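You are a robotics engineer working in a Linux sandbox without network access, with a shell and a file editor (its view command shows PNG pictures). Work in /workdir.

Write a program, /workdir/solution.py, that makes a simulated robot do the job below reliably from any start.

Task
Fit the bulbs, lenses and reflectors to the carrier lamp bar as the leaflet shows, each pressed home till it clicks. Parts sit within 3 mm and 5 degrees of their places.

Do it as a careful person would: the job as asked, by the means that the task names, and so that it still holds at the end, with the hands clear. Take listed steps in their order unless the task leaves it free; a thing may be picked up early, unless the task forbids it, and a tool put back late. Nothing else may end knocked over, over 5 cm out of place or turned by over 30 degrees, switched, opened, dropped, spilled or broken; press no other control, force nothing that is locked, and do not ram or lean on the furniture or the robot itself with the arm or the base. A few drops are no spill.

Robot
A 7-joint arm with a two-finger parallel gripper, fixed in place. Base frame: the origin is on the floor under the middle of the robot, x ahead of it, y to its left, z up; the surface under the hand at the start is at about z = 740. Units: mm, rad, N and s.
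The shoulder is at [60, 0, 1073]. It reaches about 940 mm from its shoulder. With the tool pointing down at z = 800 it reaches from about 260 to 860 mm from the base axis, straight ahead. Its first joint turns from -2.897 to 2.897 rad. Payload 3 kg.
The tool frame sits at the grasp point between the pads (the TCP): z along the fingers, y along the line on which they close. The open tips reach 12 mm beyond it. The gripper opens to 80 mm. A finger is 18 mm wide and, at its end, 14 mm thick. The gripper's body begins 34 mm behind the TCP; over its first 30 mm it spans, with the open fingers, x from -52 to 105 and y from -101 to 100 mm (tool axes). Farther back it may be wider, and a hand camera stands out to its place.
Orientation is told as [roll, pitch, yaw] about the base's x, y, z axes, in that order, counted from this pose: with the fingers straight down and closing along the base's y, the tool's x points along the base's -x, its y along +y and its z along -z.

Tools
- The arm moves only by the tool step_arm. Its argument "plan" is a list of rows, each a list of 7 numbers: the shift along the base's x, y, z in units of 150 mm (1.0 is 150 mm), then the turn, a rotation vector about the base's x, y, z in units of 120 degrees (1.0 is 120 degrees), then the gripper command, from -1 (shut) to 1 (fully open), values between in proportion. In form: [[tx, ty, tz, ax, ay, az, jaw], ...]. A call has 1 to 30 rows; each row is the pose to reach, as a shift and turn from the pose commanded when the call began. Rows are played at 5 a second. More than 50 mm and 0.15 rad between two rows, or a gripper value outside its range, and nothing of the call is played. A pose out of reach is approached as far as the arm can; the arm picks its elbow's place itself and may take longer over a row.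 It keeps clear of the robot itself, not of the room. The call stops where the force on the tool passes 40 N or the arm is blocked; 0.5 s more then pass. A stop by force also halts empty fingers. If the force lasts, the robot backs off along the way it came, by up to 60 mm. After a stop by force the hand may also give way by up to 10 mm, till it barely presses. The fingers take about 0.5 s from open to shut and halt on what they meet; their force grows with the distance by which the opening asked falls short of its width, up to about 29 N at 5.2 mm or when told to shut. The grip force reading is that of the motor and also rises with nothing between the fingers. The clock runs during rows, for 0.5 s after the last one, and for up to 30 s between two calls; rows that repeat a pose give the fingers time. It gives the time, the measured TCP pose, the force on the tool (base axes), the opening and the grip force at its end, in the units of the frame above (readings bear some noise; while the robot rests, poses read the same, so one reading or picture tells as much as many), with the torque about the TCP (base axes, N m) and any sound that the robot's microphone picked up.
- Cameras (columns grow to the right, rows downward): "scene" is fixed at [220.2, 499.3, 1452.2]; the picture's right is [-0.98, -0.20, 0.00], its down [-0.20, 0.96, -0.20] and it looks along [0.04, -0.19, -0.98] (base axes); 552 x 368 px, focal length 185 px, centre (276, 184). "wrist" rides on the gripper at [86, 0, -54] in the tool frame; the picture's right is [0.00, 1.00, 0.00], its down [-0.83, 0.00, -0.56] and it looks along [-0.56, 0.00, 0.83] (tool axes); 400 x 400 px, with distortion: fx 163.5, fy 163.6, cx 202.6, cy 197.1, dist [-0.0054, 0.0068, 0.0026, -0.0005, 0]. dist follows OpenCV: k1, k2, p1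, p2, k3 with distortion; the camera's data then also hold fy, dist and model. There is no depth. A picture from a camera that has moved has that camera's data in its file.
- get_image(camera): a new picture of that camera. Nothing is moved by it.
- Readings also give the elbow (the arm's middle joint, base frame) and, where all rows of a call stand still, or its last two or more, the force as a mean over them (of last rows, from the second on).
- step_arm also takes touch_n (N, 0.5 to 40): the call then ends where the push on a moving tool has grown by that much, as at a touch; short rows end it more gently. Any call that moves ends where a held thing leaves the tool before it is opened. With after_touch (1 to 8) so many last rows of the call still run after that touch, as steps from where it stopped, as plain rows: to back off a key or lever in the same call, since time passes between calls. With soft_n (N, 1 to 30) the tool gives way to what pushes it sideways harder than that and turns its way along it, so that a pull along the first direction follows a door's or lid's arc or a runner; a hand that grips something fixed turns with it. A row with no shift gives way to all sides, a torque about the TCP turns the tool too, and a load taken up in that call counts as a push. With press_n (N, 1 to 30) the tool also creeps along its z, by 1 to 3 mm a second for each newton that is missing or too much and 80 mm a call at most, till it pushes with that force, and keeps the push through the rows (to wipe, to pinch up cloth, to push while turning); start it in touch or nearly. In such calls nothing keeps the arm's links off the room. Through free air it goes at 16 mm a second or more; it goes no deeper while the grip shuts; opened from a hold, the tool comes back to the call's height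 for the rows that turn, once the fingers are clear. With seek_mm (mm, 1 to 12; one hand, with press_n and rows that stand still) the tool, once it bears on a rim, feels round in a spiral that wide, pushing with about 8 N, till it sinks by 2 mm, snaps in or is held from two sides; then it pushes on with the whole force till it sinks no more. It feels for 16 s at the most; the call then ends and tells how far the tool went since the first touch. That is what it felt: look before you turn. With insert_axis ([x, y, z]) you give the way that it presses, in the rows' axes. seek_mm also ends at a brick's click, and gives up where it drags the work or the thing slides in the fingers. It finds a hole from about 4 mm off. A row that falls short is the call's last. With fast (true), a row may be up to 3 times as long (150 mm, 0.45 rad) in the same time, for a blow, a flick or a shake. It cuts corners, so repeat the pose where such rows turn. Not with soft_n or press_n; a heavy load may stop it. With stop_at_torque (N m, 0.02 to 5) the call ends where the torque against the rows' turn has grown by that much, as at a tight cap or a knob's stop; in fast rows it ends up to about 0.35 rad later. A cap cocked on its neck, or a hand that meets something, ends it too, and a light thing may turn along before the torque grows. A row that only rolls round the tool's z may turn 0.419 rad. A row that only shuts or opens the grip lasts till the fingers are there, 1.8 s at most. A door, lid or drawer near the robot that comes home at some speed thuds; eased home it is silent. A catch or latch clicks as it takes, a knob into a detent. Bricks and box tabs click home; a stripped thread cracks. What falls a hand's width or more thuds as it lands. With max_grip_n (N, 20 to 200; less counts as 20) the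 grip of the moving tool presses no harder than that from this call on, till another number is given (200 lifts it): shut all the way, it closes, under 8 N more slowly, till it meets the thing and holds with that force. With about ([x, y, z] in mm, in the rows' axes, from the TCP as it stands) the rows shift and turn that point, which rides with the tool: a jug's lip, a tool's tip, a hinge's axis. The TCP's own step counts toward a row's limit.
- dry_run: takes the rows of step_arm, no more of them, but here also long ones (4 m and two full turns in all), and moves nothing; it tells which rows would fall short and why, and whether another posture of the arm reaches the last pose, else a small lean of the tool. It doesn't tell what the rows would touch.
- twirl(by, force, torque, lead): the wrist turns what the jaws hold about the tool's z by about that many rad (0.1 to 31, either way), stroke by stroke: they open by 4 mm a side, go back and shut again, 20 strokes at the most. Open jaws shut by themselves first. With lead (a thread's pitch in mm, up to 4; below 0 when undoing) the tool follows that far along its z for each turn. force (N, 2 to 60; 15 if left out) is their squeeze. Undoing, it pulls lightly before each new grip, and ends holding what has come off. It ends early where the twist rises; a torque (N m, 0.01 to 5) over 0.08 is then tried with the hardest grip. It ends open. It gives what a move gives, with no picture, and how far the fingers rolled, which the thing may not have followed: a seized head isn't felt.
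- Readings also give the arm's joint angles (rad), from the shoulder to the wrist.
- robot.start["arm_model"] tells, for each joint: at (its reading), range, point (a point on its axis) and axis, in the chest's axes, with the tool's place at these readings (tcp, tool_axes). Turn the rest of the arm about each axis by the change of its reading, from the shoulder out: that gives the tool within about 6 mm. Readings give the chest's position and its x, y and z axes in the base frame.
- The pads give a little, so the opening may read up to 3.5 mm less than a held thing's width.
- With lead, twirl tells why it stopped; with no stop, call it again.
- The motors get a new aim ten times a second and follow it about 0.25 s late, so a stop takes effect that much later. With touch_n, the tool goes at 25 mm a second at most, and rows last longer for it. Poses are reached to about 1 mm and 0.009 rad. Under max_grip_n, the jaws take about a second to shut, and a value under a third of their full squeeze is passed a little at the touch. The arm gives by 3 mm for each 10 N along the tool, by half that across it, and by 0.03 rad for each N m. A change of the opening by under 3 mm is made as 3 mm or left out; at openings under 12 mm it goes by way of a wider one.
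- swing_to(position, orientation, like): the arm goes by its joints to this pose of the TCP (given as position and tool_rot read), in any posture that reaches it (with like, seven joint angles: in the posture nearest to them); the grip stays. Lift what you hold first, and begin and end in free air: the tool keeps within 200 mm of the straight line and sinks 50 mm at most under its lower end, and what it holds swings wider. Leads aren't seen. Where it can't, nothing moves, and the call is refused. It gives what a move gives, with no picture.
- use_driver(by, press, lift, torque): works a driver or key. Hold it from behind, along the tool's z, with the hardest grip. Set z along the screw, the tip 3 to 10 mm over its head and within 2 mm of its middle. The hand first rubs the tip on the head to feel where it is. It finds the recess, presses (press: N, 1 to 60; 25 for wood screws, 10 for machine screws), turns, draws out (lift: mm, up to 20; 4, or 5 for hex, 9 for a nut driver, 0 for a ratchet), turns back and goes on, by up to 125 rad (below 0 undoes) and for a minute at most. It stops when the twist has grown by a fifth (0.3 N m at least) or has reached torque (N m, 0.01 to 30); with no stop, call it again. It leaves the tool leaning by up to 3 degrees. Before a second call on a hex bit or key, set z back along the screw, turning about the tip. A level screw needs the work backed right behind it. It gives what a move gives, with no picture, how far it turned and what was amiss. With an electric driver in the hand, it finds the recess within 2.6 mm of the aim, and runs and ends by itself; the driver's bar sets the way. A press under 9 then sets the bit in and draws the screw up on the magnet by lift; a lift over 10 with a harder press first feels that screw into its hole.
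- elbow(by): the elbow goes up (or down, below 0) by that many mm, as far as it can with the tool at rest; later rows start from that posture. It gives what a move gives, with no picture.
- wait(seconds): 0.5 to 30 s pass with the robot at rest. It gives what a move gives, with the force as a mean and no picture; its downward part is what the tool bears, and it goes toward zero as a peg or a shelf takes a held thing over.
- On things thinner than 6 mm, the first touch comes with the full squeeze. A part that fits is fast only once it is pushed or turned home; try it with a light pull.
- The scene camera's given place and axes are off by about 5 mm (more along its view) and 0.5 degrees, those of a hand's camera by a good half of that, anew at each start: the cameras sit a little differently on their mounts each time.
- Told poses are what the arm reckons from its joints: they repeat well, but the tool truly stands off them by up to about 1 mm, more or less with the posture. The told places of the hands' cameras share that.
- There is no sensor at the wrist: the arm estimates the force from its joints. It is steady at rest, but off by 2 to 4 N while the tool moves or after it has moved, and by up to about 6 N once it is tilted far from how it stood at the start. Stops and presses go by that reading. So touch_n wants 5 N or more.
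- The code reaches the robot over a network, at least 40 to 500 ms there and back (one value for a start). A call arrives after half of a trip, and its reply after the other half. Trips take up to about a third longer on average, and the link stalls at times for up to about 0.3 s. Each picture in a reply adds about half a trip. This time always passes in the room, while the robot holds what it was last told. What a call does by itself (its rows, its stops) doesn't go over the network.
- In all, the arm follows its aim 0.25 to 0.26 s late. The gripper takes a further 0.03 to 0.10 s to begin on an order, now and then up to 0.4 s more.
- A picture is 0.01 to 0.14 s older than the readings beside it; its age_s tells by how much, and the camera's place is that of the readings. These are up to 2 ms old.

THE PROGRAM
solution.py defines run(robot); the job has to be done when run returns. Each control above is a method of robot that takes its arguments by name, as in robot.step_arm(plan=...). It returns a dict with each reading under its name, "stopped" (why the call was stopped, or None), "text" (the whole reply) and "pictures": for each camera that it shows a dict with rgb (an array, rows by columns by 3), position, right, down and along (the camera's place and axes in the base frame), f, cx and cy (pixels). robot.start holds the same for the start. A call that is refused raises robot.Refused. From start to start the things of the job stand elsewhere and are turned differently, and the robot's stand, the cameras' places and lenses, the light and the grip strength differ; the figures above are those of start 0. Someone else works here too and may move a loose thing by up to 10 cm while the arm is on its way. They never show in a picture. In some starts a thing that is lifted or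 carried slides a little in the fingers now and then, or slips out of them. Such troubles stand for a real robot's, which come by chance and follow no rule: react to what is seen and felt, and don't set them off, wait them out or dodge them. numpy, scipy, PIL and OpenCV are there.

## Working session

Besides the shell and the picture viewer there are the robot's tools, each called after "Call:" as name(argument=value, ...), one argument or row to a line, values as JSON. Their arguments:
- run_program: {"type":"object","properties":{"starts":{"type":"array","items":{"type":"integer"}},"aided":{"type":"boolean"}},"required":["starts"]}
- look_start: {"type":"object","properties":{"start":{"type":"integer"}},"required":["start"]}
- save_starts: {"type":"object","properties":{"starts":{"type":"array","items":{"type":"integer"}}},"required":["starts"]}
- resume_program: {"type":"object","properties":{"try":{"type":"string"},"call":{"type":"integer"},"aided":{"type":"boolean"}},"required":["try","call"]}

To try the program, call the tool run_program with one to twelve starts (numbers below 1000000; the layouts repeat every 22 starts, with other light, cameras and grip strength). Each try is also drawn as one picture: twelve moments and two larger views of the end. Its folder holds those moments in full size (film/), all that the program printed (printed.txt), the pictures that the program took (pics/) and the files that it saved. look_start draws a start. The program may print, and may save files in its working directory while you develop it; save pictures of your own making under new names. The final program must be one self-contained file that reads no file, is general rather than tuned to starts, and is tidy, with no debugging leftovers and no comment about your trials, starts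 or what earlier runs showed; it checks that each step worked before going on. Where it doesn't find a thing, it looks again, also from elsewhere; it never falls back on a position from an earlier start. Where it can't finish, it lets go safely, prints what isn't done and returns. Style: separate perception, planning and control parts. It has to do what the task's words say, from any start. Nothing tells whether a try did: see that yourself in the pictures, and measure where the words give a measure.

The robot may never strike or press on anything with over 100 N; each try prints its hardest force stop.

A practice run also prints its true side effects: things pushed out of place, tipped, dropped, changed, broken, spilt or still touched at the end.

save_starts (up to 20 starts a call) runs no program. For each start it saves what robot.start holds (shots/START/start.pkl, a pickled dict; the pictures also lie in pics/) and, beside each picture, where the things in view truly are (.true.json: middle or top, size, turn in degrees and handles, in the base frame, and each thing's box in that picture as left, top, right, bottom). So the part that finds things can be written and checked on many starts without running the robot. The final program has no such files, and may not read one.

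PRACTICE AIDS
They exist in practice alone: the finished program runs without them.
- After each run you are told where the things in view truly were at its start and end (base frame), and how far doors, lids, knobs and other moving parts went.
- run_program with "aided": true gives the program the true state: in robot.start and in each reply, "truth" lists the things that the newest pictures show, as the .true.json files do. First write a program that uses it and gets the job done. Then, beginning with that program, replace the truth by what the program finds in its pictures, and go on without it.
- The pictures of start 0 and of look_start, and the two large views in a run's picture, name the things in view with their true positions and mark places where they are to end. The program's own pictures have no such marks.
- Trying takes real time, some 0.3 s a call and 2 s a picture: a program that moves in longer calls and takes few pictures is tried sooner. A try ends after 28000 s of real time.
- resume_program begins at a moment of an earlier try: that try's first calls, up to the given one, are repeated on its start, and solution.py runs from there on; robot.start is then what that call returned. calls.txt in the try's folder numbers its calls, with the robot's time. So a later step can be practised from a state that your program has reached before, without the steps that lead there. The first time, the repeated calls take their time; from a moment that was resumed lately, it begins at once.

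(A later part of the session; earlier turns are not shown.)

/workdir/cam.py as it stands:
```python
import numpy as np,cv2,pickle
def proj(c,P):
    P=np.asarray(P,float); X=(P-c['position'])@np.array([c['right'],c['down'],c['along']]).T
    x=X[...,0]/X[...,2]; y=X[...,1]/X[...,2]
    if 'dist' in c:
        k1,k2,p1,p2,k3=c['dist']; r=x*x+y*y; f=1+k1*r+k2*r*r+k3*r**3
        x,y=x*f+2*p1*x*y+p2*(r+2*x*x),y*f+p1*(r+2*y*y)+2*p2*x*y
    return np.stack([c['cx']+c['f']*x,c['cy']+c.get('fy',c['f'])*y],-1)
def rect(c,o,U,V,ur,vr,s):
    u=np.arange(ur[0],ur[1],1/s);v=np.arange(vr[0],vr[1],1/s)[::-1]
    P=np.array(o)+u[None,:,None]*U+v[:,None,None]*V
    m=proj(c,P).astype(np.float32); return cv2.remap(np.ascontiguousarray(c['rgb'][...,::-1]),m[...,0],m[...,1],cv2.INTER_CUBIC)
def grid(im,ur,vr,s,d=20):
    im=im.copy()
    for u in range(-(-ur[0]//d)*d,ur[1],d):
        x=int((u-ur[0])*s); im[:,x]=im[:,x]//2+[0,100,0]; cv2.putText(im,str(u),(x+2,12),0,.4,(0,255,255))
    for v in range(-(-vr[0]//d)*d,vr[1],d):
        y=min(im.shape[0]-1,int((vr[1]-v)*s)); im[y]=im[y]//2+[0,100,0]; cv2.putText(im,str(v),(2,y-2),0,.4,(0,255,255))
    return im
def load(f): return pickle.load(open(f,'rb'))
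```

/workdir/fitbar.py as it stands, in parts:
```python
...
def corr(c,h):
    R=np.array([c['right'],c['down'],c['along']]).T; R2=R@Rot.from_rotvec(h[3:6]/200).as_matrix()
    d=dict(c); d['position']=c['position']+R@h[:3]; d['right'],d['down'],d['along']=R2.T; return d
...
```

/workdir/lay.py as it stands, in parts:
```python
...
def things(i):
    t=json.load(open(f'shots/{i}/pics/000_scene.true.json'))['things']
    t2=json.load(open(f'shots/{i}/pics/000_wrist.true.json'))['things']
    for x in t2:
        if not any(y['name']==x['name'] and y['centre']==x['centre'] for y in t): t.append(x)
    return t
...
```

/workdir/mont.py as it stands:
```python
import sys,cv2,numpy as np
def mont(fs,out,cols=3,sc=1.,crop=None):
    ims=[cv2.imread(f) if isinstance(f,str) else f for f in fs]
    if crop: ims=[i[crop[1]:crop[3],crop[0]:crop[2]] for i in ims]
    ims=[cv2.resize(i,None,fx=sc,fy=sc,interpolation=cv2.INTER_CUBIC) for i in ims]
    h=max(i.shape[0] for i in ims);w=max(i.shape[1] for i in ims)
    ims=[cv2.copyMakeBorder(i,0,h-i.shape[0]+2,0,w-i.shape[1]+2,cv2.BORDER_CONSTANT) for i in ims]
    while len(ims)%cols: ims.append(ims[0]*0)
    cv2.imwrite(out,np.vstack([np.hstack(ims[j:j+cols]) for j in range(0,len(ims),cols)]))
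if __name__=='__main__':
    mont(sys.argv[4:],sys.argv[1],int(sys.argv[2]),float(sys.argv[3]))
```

View /workdir/v/a.png

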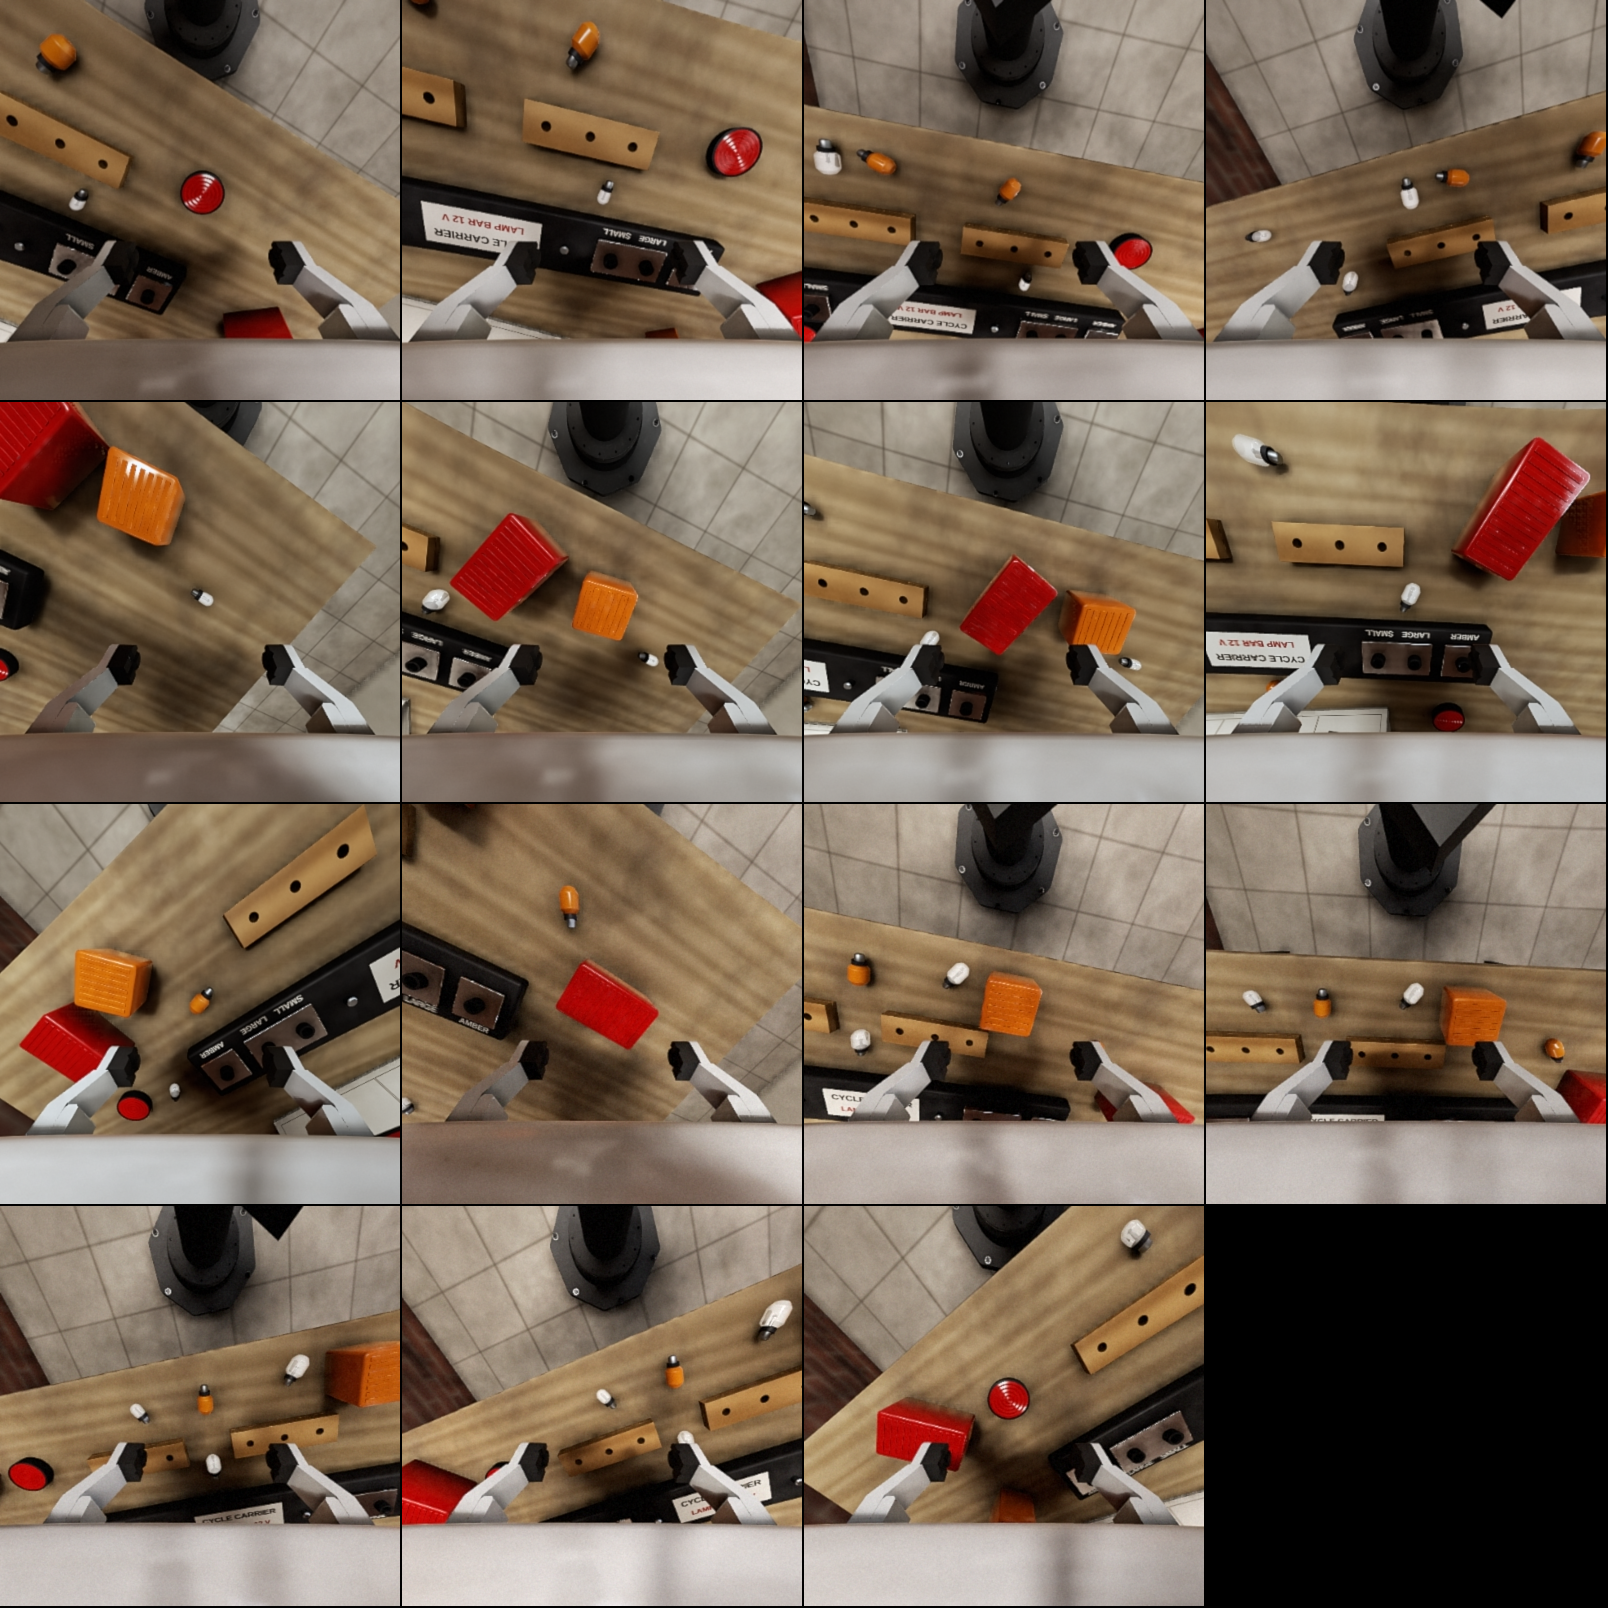

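View /workdir/v/b.png

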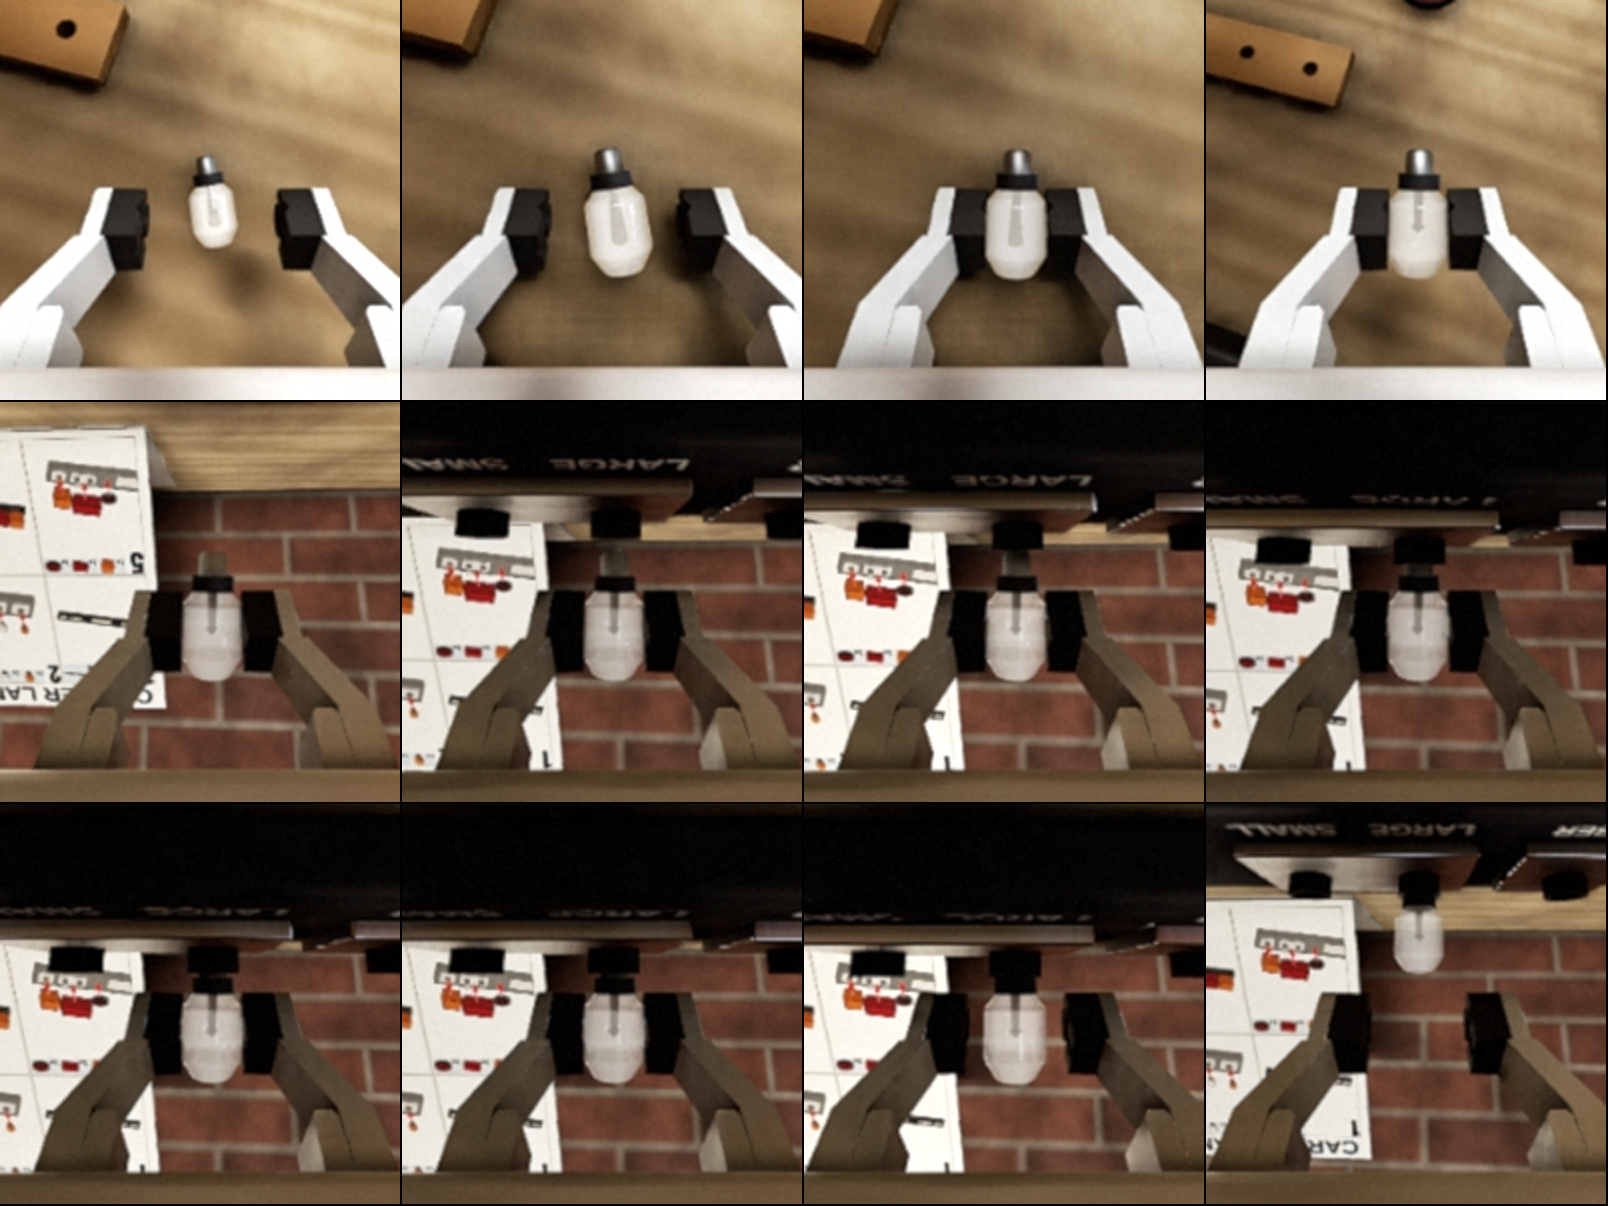

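```bash
cd /workdir && cat > m1.py <<'E'
from cam import *
from fitbar import corr
from mont import mont
import glob
h=np.array([-1.6,-.6,-2.6,0,0,0])
ims=[]
# finger front face in the tool plane x=9
for f in ['runs/009_start2/p_000_pre.pkl','runs/008_start2/p_003_lift.pkl']:
    c=corr(load(f),h); R=c['R']; print(c['width'])
    im=rect(c,c['p']+R[:,0]*9,R[:,1],R[:,2],(-90,90),(-40,30),5); ims.append(grid(im,(-90,90),(-40,30),5,10))
c=corr(load('runs/008_start2/p_003_lift.pkl'),h); R=c['R']
a=np.radians(48); g=R@[-np.cos(a),0,-np.sin(a)]; up=R@[np.sin(a),0,-np.cos(a)]
im=rect(c,c['p']-up*7.5,g,R[:,1],(-35,25),(-14,14),15); ims.append(grid(im,(-35,25),(-14,14),15,5))
c=corr(load('runs/007_start2/p_004_lift.pkl'),h); R=c['R']
a=np.radians(45); g=R@[-np.cos(a),0,-np.sin(a)]; up=R@[np.sin(a),0,-np.cos(a)]
im=rect(c,c['p']-up*7,g,R[:,1],(-35,25),(-14,14),15); ims.append(grid(im,(-35,25),(-14,14),15,5))
mont(ims,'v/a.png',2)
ims=[]
for s in (0,1,3,5):
    c=load(f'runs/010_start{s}/p_003_survey.pkl'); U=np.array([1,-1,0])/2**.5; V=np.array([1,1,0])/2**.5
    for z in (740,0):
        im=rect(c,[0,0,z],U,V,(0,1200),(0,1200),1/3); ims.append(grid(im,(0,1200),(0,1200),1/3,200))
mont(ims,'v/b.png',4)
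E
python m1.py; head -40 runs/011_start13/calls.txt | cut -c1-150
```

```text
80.0
17.7
1 0.8 s step_arm
2 2.8 s swing_to
3 2.8 s get_image
4 5.2 s swing_to
5 5.3 s get_image
6 6.8 s swing_to
7 6.9 s get_image
8 8.3 s swing_to
9 8.4 s get_image
10 12.1 s swing_to
11 12.1 s get_image
12 14.7 s swing_to
13 14.8 s get_image
14 17.1 s swing_to
15 17.1 s get_image
16 19.5 s swing_to
17 19.6 s get_image
18 22.7 s swing_to
19 22.7 s get_image
20 24.9 s swing_to
21 24.9 s get_image
22 26.3 s swing_to
23 26.4 s get_image
24 28.0 s swing_to
25 28.1 s get_image
26 30.5 s swing_to
27 30.5 s get_image
```

View /workdir/v/a.png

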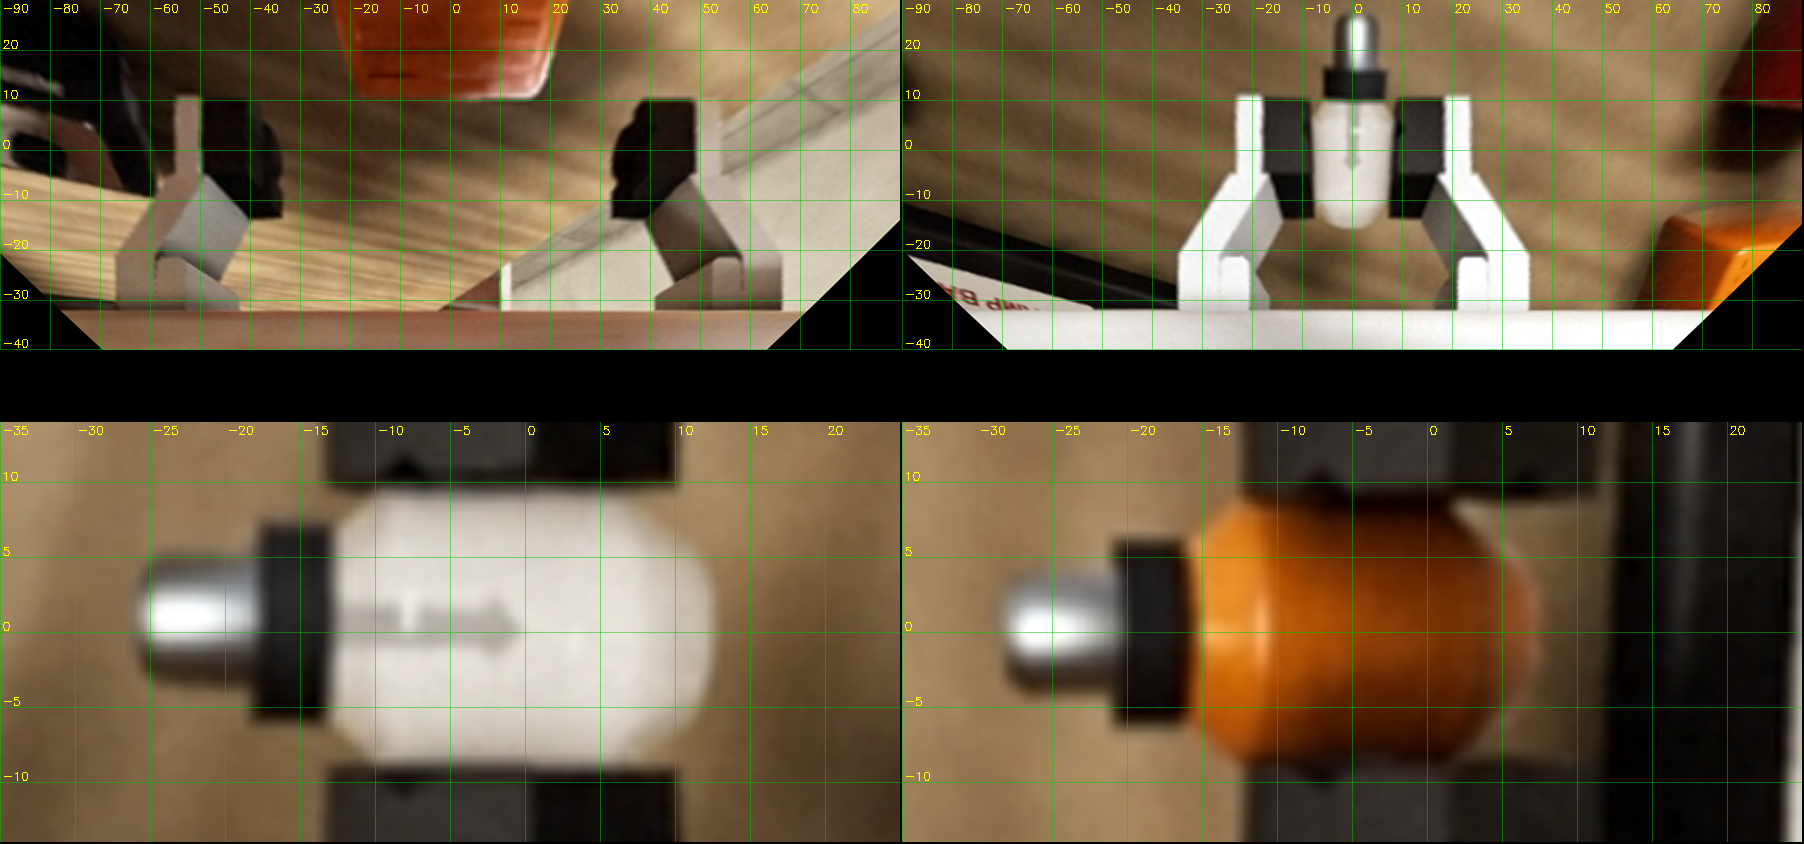

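View /workdir/v/b.png

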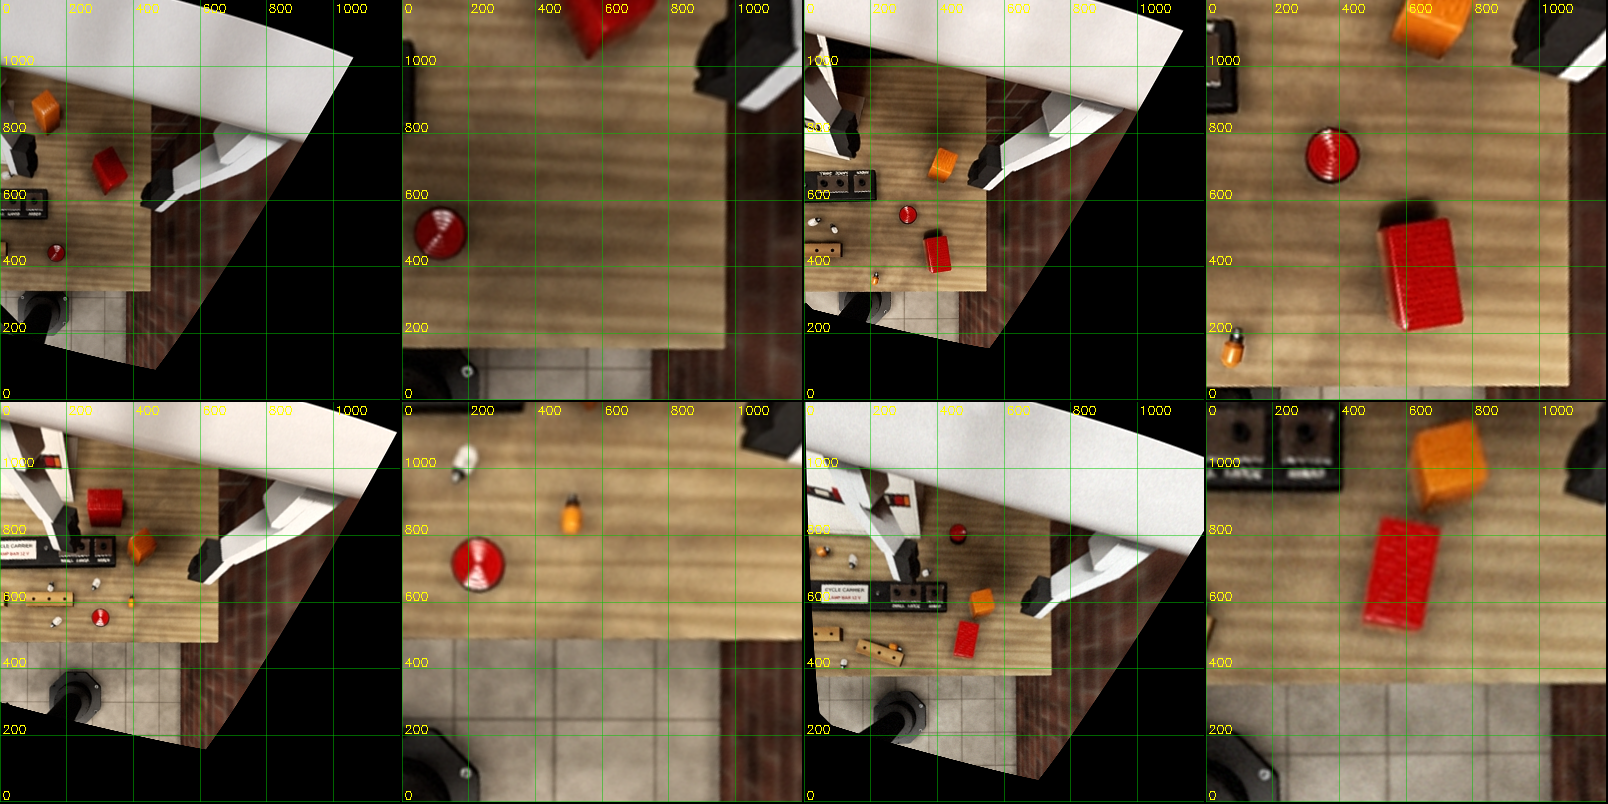

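```bash
mkdir -p /workdir/src && cd /workdir
cat > src/a_model.py <<'E'
"""Fit the bulbs, lenses and reflectors to the carrier lamp bar.

The file has five parts: geometry and models, perception, planning, control and the job.
Units are mm, rad and N; places are in the robot's base frame unless a name says otherwise.
"""
import itertools
from dataclasses import dataclass, replace

import cv2
import numpy as np
from scipy.ndimage import map_coordinates
from scipy.optimize import least_squares
from scipy.spatial.transform import Rotation

# ======================================================================================
# Geometry and models
# ======================================================================================

UP = np.array([0.0, 0.0, 1.0])
FINGERS_DOWN = np.diag([-1.0, 1.0, -1.0])
TABLE_GUESS = 740.0
deg = np.radians


def turn(vector):
    return Rotation.from_rotvec(vector).as_matrix()


def turn_of(matrix):
    return Rotation.from_matrix(matrix).as_rotvec()


def about_x(angle):
    return turn([angle, 0.0, 0.0])


def about_y(angle):
    return turn([0.0, angle, 0.0])


def about_z(angle):
    return turn([0.0, 0.0, angle])


def heading(angle):
    return np.array([np.cos(angle), np.sin(angle), 0.0])


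def bearing(vector):
    return float(np.arctan2(vector[1], vector[0]))


def wrap(angle, period=2 * np.pi):
    return (angle + period / 2) % period - period / 2


def ramp(value, low, high):
    return np.clip((value - low) / (high - low), 0.0, 1.0)


def flat_distance(a, b):
    return float(np.hypot(a[0] - b[0], a[1] - b[1]))


def hand_axes(yaw, pitch=0.0, roll=0.0):
    """Tool axes; a positive pitch lifts the camera and points the fingers against the yaw."""
    return about_z(yaw) @ about_x(roll) @ about_y(pitch) @ FINGERS_DOWN


@dataclass(frozen=True, eq=False)
class Pose:
    p: np.ndarray
    R: np.ndarray

    def __call__(self, points):
        return np.asarray(points, float) @ self.R.T + self.p

    def __matmul__(self, other):
        return Pose(self(other.p), self.R @ other.R)

    def inverse(self):
        return Pose(-self.R.T @ self.p, self.R.T)

    def local(self, points):
        return (np.asarray(points, float) - self.p) @ self.R

    def shifted(self, vector):
        return Pose(self.p + vector, self.R)

    @property
    def yaw(self):
        return bearing(self.R[:, 0])


def flat_pose(x, y, z, yaw):
    return Pose(np.array([x, y, z], float), about_z(yaw))


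def box_corners(low, high):
    return np.array(list(itertools.product(*zip(low, high))), float)


def ring(radius, count=16):
    angles = np.arange(count) * 2 * np.pi / count
    return radius * np.c_[np.cos(angles), np.sin(angles)]


def lathe(profile, axis):
    """Corners of a body of revolution, from (place along the axis, radius) pairs."""
    return np.vstack([np.insert(ring(radius), axis, at, axis=1) for at, radius in profile])


def cover(length, width, height, edge=2.5):
    """Corners of a lens: a box with bevelled upper and upright edges."""
    x, y, z = length / 2, width / 2, height / 2
    return np.vstack([box_corners((-x, edge - y, -z), (x, y - edge, z - edge)),
                      box_corners((edge - x, -y, -z), (x - edge, y, z - edge)),
                      box_corners((edge - x, edge - y, z), (x - edge, y - edge, z))])


@dataclass(frozen=True, eq=False)
class Kind:
    """A kind of part. Its frame lies in its middle; a bulb's x runs from stem to glass."""
    name: str
    family: str
    colour: str
    size: tuple
    station: float          # distance of its place from the middle of the bar
    seat: float             # height of its middle over the table, once fitted
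    shell: np.ndarray       # corners of the coloured piece
    cap: tuple = ()         # corners of the dark or metal pieces


def bulb(name, colour, length, width, station):
    tip, radius = -length / 2, width / 2
    glass = lathe([(tip + 13, 6), (tip + 13 + 0.35 * radius, radius), (-tip - 0.65 * radius, radius),
                   (-tip - 0.15 * radius, 0.6 * radius), (-tip, 0.2 * radius)], 0)
    cap = lathe([(tip + 8, 6.5), (tip + 13, 6.5)], 0), lathe([(tip, 4), (tip + 8, 4.3)], 0)
    return Kind(name, "bulb", colour, (length, width, width), station, 30 + length / 2, glass, cap)


AMBER_BULB = bulb("amber bulb", "amber", 38, 19, 255)
LARGE_BULB = bulb("large bulb", "white", 38, 19, 196)
SMALL_BULB = bulb("small bulb", "white", 30, 14, 152)
AMBER_LENS = Kind("amber lens", "lens", "amber", (54, 54, 50), 255, 49, cover(54, 54, 50))
RED_LENS = Kind("red lens", "lens", "red", (92, 54, 50), 174, 49, cover(92, 54, 50))
REFLECTOR = Kind("reflector", "reflector", "red", (52, 52, 12), 96, 30, lathe([(3, 23), (6, 18)], 2))
BULBS = (AMBER_BULB, LARGE_BULB, SMALL_BULB)
COVERS = (AMBER_LENS, RED_LENS, REFLECTOR)
KINDS = BULBS + COVERS

# The leaflet's steps: bulbs on the left, bulbs on the right, covers on the left, covers on the right.
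STEPS = [(kind, side) for group in (BULBS, COVERS) for side in (-1, 1) for kind in group]

# The bar's frame lies on the table under its middle: x from left to right, y away from its lettering.
BAR_HALF = (290.0, 42.0)
BAR_TOP, PLATE_TOP, SOCKET_TOP = 24.0, 30.0, 38.0
LABEL_HALF = (65.26, 25.2)
PLATES = ((232.4, 278.0), (132.3, 215.8))
PLATE_HALF_WIDTH = 23.2
SOCKET_RADIUS = 8.5
BLOCK_SIZE = (136.0, 40.0, 14.0)
LEAFLET_HALF_WIDTH, LEAFLET_HEIGHT, LEAFLET_LEAN, LEAFLET_DEPTH = 210.0, 265.0, 134.0, 193.0

# The hand in the tool frame.
CAMERA_AT = np.array([86.0, 0.0, -54.0])
CAMERA_ALONG = np.array([-0.5625, 0.0, 0.8268])
FINGER_TIP = 11.5


def finger_boxes(opening):
    """Boxes (low, high) that enclose both fingers, in the tool frame."""
    gap = opening / 2
    pieces = ((0, 14.5, -5, FINGER_TIP), (8, 19, -11, -5), (10, 23, -16, -11), (10, 27, -34, -16))
    return [((-9, min(s * (gap + a), s * (gap + b)), z0), (9, max(s * (gap + a), s * (gap + b)), z1))
            for s in (-1, 1) for a, b, z0, z1 in pieces]


@dataclass(eq=False)
class Part:
    kind: Kind
    pose: Pose
    quality: float = 0.0    # how well the model covers the picture, 0 to 1
    detail: float = 0.0     # pixels per mm of that picture
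E
cat > src/b_perception.py <<'E'


# ======================================================================================
# Perception
# ======================================================================================

class View:
    """A picture with its camera's model and its colours as seen against the table's wood."""

    WOOD = np.array([0.2, 0.33, 4.75])

    def __init__(self, picture, hand=None, opening=80.0):
        self.rgb = np.asarray(picture["rgb"], np.float32)
        self.told = Pose(np.array(picture["position"], float),
                         np.array([picture["right"], picture["down"], picture["along"]], float).T)
        self.camera, self.hand, self.opening = self.told, hand, opening
        self.focal = np.array([picture["f"], picture.get("fy", picture["f"])], float)
        self.centre = np.array([picture["cx"], picture["cy"]], float)
        self.distortion = np.array(picture.get("dist", np.zeros(5)), float)
        self.free = np.ones(self.rgb.shape[:2], bool)
        self._sort_colours()
        self.mount(np.zeros(6))

    def mounted(self, error):
        """The camera's pose, given its mounting error: a shift and a turn in its own axes."""
        return self.told @ Pose(error[:3], turn(error[3:]))

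    def mount(self, error):
        """Take up the mounting error, and mark the pixels that the hand itself hides."""
        self.camera = self.mounted(error)
        if self.hand is None:
            return self
        hidden = np.zeros(self.free.shape, np.uint8)
        for box in finger_boxes(self.opening):
            outline = cv2.convexHull(self.project(self.hand(box_corners(*box))).astype(np.float32))
            cv2.fillConvexPoly(hidden, np.round(outline).astype(np.int32), 1)
        hidden[int(self.project(self.hand([26.0, 0.0, -34.0]))[1]) - 6:] = 1
        self.free = cv2.dilate(hidden, np.ones((7, 7), np.uint8)) == 0
        return self

    def _sort_colours(self):
        red, green, blue = np.log(cv2.GaussianBlur(self.rgb, (0, 0), 0.6) + 4).transpose(2, 0, 1)
        self.grey = cv2.GaussianBlur(self.rgb.mean(2), (0, 0), 0.6)
        tones = np.dstack([red - green, green - blue, np.log(self.grey + 4)])
        woody = np.all(abs(tones - self.WOOD) < [0.17, 0.15, 0.9], axis=2)
        wood = np.median(tones[woody], axis=0) if woody.mean() > 0.1 else self.WOOD
        self.redness, self.yellowness, self.lightness = (tones - wood).astype(np.float32).transpose(2, 0, 1)
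        warmth = self.redness + self.yellowness
        vivid = ramp(warmth, 0.45, 0.9)
        ambery = ramp(self.yellowness / np.maximum(warmth, 0.1), 0.15, 0.4)
        neutral = ramp(-warmth, 0.12, 0.32)
        dark = ramp(-self.lightness, 0.7, 1.3)
        white = neutral * ramp(self.lightness, -0.35, 0.05)
        self.share = {"red": vivid * (1 - ambery), "amber": vivid * ambery, "white": white,
                      "dark": dark * (1 - vivid), "cap": np.maximum(dark * (1 - vivid), neutral - white),
                      "wood": (1 - vivid) * (1 - neutral) * (1 - dark) * ramp(self.yellowness, -0.17, -0.09)}

    def project(self, points, camera=None):
        local = (camera or self.camera).local(points)
        depth = np.maximum(local[..., 2], 1.0)
        x, y = np.clip(local[..., 0] / depth, -2.5, 2.5), np.clip(local[..., 1] / depth, -2.5, 2.5)
        k1, k2, p1, p2, k3 = self.distortion
        r2 = x * x + y * y
        radial = 1 + r2 * (k1 + r2 * (k2 + r2 * k3))
        bent = np.stack([x * radial + 2 * p1 * x * y + p2 * (r2 + 2 * x * x),
                         y * radial + p1 * (r2 + 2 * y * y) + 2 * p2 * x * y], axis=-1)
        return bent * self.focal + self.centre

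    def on_plane(self, pixels, height):
        """Where the rays of these pixels meet the level plane at this height."""
        matrix = np.array([[self.focal[0], 0, self.centre[0]], [0, self.focal[1], self.centre[1]], [0, 0, 1]])
        ideal = cv2.undistortPoints(np.asarray(pixels, float).reshape(-1, 1, 2), matrix, self.distortion)[:, 0]
        rays = np.c_[ideal, np.ones(len(ideal))] @ self.camera.R.T
        return self.camera.p + rays * ((height - self.camera.p[2]) / np.minimum(rays[:, 2], -1e-3))[:, None]

    def sample(self, image, points):
        """The image's values at these places, and whether each place is in sight."""
        pixels = self.project(points).astype(np.float32)
        grid = pixels.reshape(-1, pixels.shape[-2], 2)
        values, free = (cv2.remap(np.asarray(layer, np.float32), grid, None, cv2.INTER_LINEAR).reshape(pixels.shape[:-1])
                        for layer in (image, self.free))
        return values, (free > 0.99) & (self.camera.local(points)[..., 2] > 20)

    def detail(self, point):
        """Pixels per mm at this place."""
        return float(self.focal[0] / np.linalg.norm(point - self.camera.p))


class PlanView:
    """A level square grid, onto which the pictures of several views are laid."""

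    def __init__(self, frame, half, cell):
        self.frame, self.cell = frame, cell
        self.x, self.y = (np.arange(-h, h + 0.01, cell) for h in half)
        self.points = frame(np.dstack([*np.meshgrid(self.x, self.y), np.zeros((len(self.y), len(self.x)))]))

    def blend(self, views, layer, sharpness=0.0):
        """The mean of the views' layers, the nearer views weighing more; 0 where none sees."""
        total, weights = 0.0, 1e-12
        for view in views:
            values, seen = view.sample(layer(view), self.points)
            weight = seen * (400 / np.linalg.norm(self.points - view.camera.p, axis=2)) ** sharpness
            total, weights = total + weight * values, weights + weight
        return (total / weights).astype(np.float32)

    def match(self, layers, pattern, radius, step):
        """Per cell, the best score and yaw of a pattern; pattern(x, y) gives a weight for each layer."""
        span = np.arange(-int(radius / self.cell), int(radius / self.cell) + 1) * self.cell
        x, y = np.meshgrid(span, span)
        angles = np.arange(0, np.pi, step)
        best, best_yaw = np.full(layers[0].shape, -np.inf), np.zeros(layers[0].shape)
        for angle in angles:
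            c, s = np.cos(angle), np.sin(angle)
            score = sum(cv2.filter2D(layer, -1, weights.astype(np.float32), borderType=cv2.BORDER_CONSTANT)
                        for layer, weights in zip(layers, pattern(c * x + s * y, c * y - s * x)))
            best_yaw[score > best] = angle + self.frame.yaw
            best = np.maximum(best, score)
        return best, best_yaw


def evenly(region):
    return region / max(region.sum(), 1)


# ---- The bar --------------------------------------------------------------------------

def spot_bar(views, table, near=None):
    """The bar's rough pose, as a dark strip with a white label on wood; None if it isn't seen."""
    def pattern(x, y):
        def within(half_x, half_y):
            return (abs(x) < half_x) & (abs(y) < half_y)
        label, body = within(*LABEL_HALF), within(*BAR_HALF)
        border = within(BAR_HALF[0] + 35, BAR_HALF[1] + 35) & ~within(BAR_HALF[0] + 5, BAR_HALF[1] + 10)
        return 0.4 * evenly(body & ~label), 0.3 * evenly(label), 0.3 * evenly(border)

    middle, half, cell = ((0.0, 0.0), (1100, 1100), 7.0) if near is None else (near.p[:2], (480, 480), 4.0)
    plan = PlanView(flat_pose(*middle, table + BAR_TOP, 0.0), half, cell)
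    layers = [plan.blend(views, lambda view: 2 * view.share[name] - 1, 3) for name in ("dark", "white", "wood")]
    score, yaw = plan.match(layers, pattern, 335, deg(2))
    at = np.unravel_index(score.argmax(), score.shape)
    return (flat_pose(*plan.points[at][:2], table, yaw[at]), float(score[at]))


def right_way_round(views, bar):
    """The bar's pose with x running from left to right: the label's red line is its lower one."""
    x, y = np.meshgrid(np.linspace(-45, 45, 46), np.linspace(3, 17, 8))
    redness = []
    for side in (-1, 1):
        samples = [view.sample(view.redness, bar(np.dstack([x, side * y, 0 * x + BAR_TOP]))) for view in views]
        redness.append(np.concatenate([values[seen] for values, seen in samples]).mean())
    return bar if redness[0] > redness[1] else Pose(bar.p, bar.R @ about_z(np.pi))


def bar_edges(eye, covered):
    """Points on the bar's edges as seen from eye, in the bar's frame.

    Gives the points, their outward normals and 1 or -1 for a lighter or darker inside.
    Where parts may already cover the plates, only the label and the outline are used.
    """
    edges = []

    def rectangle(x0, x1, half_y, z, contrast, count, all_round=False):
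        corners = np.array([[x0, -half_y, z], [x1, -half_y, z], [x1, half_y, z], [x0, half_y, z]])
        for a, b in zip(corners, np.roll(corners, -1, axis=0)):
            normal = np.cross(b - a, UP) / np.linalg.norm(b - a)
            if all_round or (eye - a) @ normal < 0:
                edges.extend((a + t * (b - a), normal, contrast) for t in np.linspace(0.08, 0.92, count))

    rectangle(-LABEL_HALF[0], LABEL_HALF[0], LABEL_HALF[1], BAR_TOP, 1, 20, all_round=True)
    rectangle(1 - BAR_HALF[0], BAR_HALF[0] - 1, BAR_HALF[1] - 0.4, BAR_TOP - 1.7, -1, 30)
    for side in () if covered else (-1, 1):
        for plate in PLATES:
            rectangle(*sorted(side * x for x in plate), PLATE_HALF_WIDTH, PLATE_TOP, 1, 10)
        for kind, (nx, ny) in itertools.product(BULBS, ring(1.0)):
            normal, middle = np.array([nx, ny, 0.0]), np.array([side * kind.station, 0.0, 0.0])
            height = PLATE_TOP if (eye - middle) @ normal > SOCKET_RADIUS else SOCKET_TOP
            edges.append((middle + SOCKET_RADIUS * normal + height * UP, normal, -1))
    return [np.array(column) for column in zip(*edges)]


def find_edges(view, camera, points, normals, contrast, reach):
    """Look up to reach pixels across each model edge for the step in brightness."""
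    pixels = view.project(points, camera)
    along = view.project(points + 0.1 * np.cross(normals, UP), camera) - pixels
    along /= np.linalg.norm(along, axis=1)[:, None] + 1e-9
    across = along[:, ::-1] * [1, -1]
    across *= np.sign(((view.project(points + 0.1 * normals, camera) - pixels) * across).sum(1))[:, None]
    offsets = np.arange(-reach - 1, reach + 1.01, 0.25)
    lines = pixels[:, None] + offsets[None, :, None] * across[:, None]
    profile = sum(map_coordinates(view.grey, (lines + k * along[:, None]).T[::-1], order=1).T for k in (-1, 0, 1)) / 3
    step, offsets = (profile[:, :-8] - profile[:, 8:]) * contrast[:, None], offsets[4:-4]
    peak, height = step.argmax(1), step.max(1)
    weight = np.maximum(step - 0.6 * height[:, None], 0) * (abs(offsets - offsets[peak][:, None]) < 2)
    found = pixels + ((weight * offsets).sum(1) / (weight.sum(1) + 1e-9))[:, None] * across
    clear = map_coordinates(view.free.astype(np.float32), lines.T[::-1], order=0).min(0) > 0
    return found, across, clear & (height > 10) & (peak > 0) & (peak < len(offsets) - 1)


def fit_bar(views, bar, mount, calibrate=False, covered=False):
    """Fit the bar's pose to its edges; with calibrate, also the table's height and the camera's mount.

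    Gives the pose, the mounting error and the number of edge points that agree with them.
    """
    lever = np.array([1, 1, 1, 200, 200, 200])
    slack = np.r_[30, 30, 10 if calibrate else 0.05, 30, np.full(6, 8 if calibrate else 0.01), 0.5,
                  np.full(3 * len(views), 1.0 if len(views) > 1 else 0.05)]

    def unpack(x):
        error = mount + x[4:10] / lever
        cameras = [view.mounted(error).shifted(shift) for view, shift in zip(views, x[11:].reshape(-1, 3))]
        return flat_pose(*(bar.p + x[:3]), bar.yaw + x[3] / 200), error, cameras

    def misses(x):
        pose, _, cameras = unpack(x)
        return np.concatenate([((view.project(pose(points), camera) - found) * across).sum(1) + contrast * x[10]
                               for view, camera, (points, contrast, found, across) in zip(views, cameras, matches)])

    x = np.zeros(len(slack))
    for reach in (8, 5, 3, 2):
        pose, _, cameras = unpack(x)
        matches = []
        for view, camera in zip(views, cameras):
            points, normals, contrast = bar_edges(pose.local(camera.p), covered)
            found, across, good = find_edges(view, camera, pose(points), normals @ pose.R.T, contrast, reach)
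            matches.append((points[good], contrast[good], found[good], across[good]))
        x = solve(misses, x, slack, scale=max(0.3, reach / 6))
    return *unpack(x)[:2], int((abs(misses(x)) < 0.7).sum())


def solve(misses, x, slack, scale, rounds=4, probe=0.05):
    """Robust Gauss-Newton steps; slack tells how far each unknown may plausibly lie from 0."""
    for _ in range(rounds):
        miss = misses(x)
        slopes = np.array([misses(x + probe * unit) - miss for unit in np.eye(len(x))]).T / probe
        weighted = slopes.T / (1 + (miss / scale) ** 2)
        step = np.linalg.solve(weighted @ slopes + np.diag(slack ** -2.0), -weighted @ miss - x / slack ** 2)
        x = x + step
        if abs(step).max() < 0.02:
            break
    return x
E
cat > t_common.py <<'E'
import glob,pickle,time,json,sys,numpy as np,cv2
for f in sorted(glob.glob('/workdir/src/[a-e]_*.py')): exec(compile(open(f).read(),f,'exec'))
from mont import mont
def load(f): return pickle.load(open(f,'rb'))
def view(f,m=None):
    c=load(f); v=View(c,Pose(c['p'],c['R']),c['width']); v.truth=c['truth']; v.f=f
    return v if m is None else v.mount(m)
DIRS=[d for d in sorted(glob.glob('/workdir/runs/01[01]_start*')) if glob.glob(d+'/p_*cal.pkl')]
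E
cat > t_bar0.py <<'E'
from t_common import *
from lay import things
for i in range(40):
    s=load(f'shots/{i}/start.pkl'); hand=Pose(np.array(s['position']),Rotation.from_euler('xyz',s['tool_rot']).as_matrix()@FINGERS_DOWN)
    vs=[View(s['pictures']['scene']),View(s['pictures']['wrist'],hand)]
    t=time.time(); b,sc=spot_bar(vs,740); T=[x for x in things(i) if 'carrier' in x['name']][0]
    print(i,'%.2f'%sc,(b.p[:2]-T['centre'][:2]).round(),round(np.degrees(wrap(b.yaw-deg(T['yaw']),np.pi))),'%.1fs'%(time.time()-t),np.round(s['position']),end=' | ' if i%2==0 else '\n')
E
python t_bar0.py
```

```text
0 0.37 [ 1. -1.] -3 1.3s [ 472.  200. 1072.] | 1 0.43 [0. 0.] -2 1.2s [ 446.  101. 1064.]
2 0.53 [-5. -2.] 0 1.3s [271. 315. 998.] | 3 0.60 [-6. -1.] 0 1.4s [ 262.  470. 1073.]
4 0.22 [ 5. -8.] -5 1.3s [ 464. -143. 1042.] | 5 0.37 [-3. -5.] -6 1.2s [465.  16. 996.]
6 0.37 [  1. -11.] -3 1.3s [ 35. 372. 996.] | 7 0.50 [ 0. -1.] 3 1.4s [   3.  518. 1018.]
8 0.66 [-5.  0.] 0 1.3s [ 190.  424. 1028.] | 9 0.56 [-1.  0.] -1 1.3s [ 439.  205. 1038.]
10 0.55 [-5.  1.] 0 1.4s [ 416.  -16. 1072.] | 11 0.45 [-1. -2.] 0 1.3s [414. 377. 987.]
12 0.45 [5. 0.] -3 1.2s [ 549.   25. 1016.] | 13 0.53 [-7. -1.] 1 1.2s [ 256.  434. 1082.]
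14 0.48 [-8. -8.] 1 1.3s [  79.  374. 1044.] | 15 0.48 [-8. -1.] 1 1.4s [  96.  405. 1055.]
16 0.45 [-7. -5.] 1 1.3s [149. 536. 996.] | 17 0.54 [-11.   0.] 0 1.3s [ 395.  320. 1007.]
18 0.39 [-12.  -6.] 4 1.3s [ 228.  392. 1010.] | 19 0.54 [-1.  1.] 4 1.3s [ 207.  478. 1021.]
20 0.53 [2. 1.] -1 1.2s [ 428.  229. 1090.] | 21 0.44 [ 3. -1.] -4 1.2s [462. 150. 986.]
22 0.48 [-6. -8.] -1 1.3s [ 102.  439. 1021.] | 23 0.50 [ 0. -7.] 2 1.3s [ 62. 394. 993.]
24 0.53 [ 2. -2.] -2 1.2s [386. 270. 990.] | 25 0.53 [-6. -1.] -4 1.3s [ 437.  211. 1054.]
26 0.64 [-2. -1.] -1 1.5s [ 390.  130. 1072.] | 27 0.55 [-3.  3.] 2 1.3s [254. 423. 991.]
28 0.45 [-6. -4.] 1 1.2s [  76.  486. 1076.] | 29 0.61 [-7. -1.] 1 1.3s [ 155.  416. 1015.]
30 0.57 [ 2. -7.] 0 1.3s [ 309.  467. 1085.] | 31 0.53 [6. 0.] 1 1.3s [ 123.  544. 1061.]
32 0.61 [-5.  1.] 0 1.2s [ 485.  -18. 1017.] | 33 0.61 [-1. -2.] 0 1.3s [ 399.  175. 1038.]
34 0.60 [-2.  0.] 1 1.3s [ 348.  392. 1066.] | 35 0.56 [-1. -1.] -1 1.3s [ 125.  433. 1053.]
36 0.52 [-1. -1.] -1 1.3s [ 448.  126. 1059.] | 37 0.34 [-7. -1.] 3 1.3s [  2. 471. 995.]
38 0.50 [-7.  2.] 1 1.3s [ 186.  419. 1052.] | 39 0.50 [-4. -7.] 2 1.2s [ 441.   27. 1075.]
```

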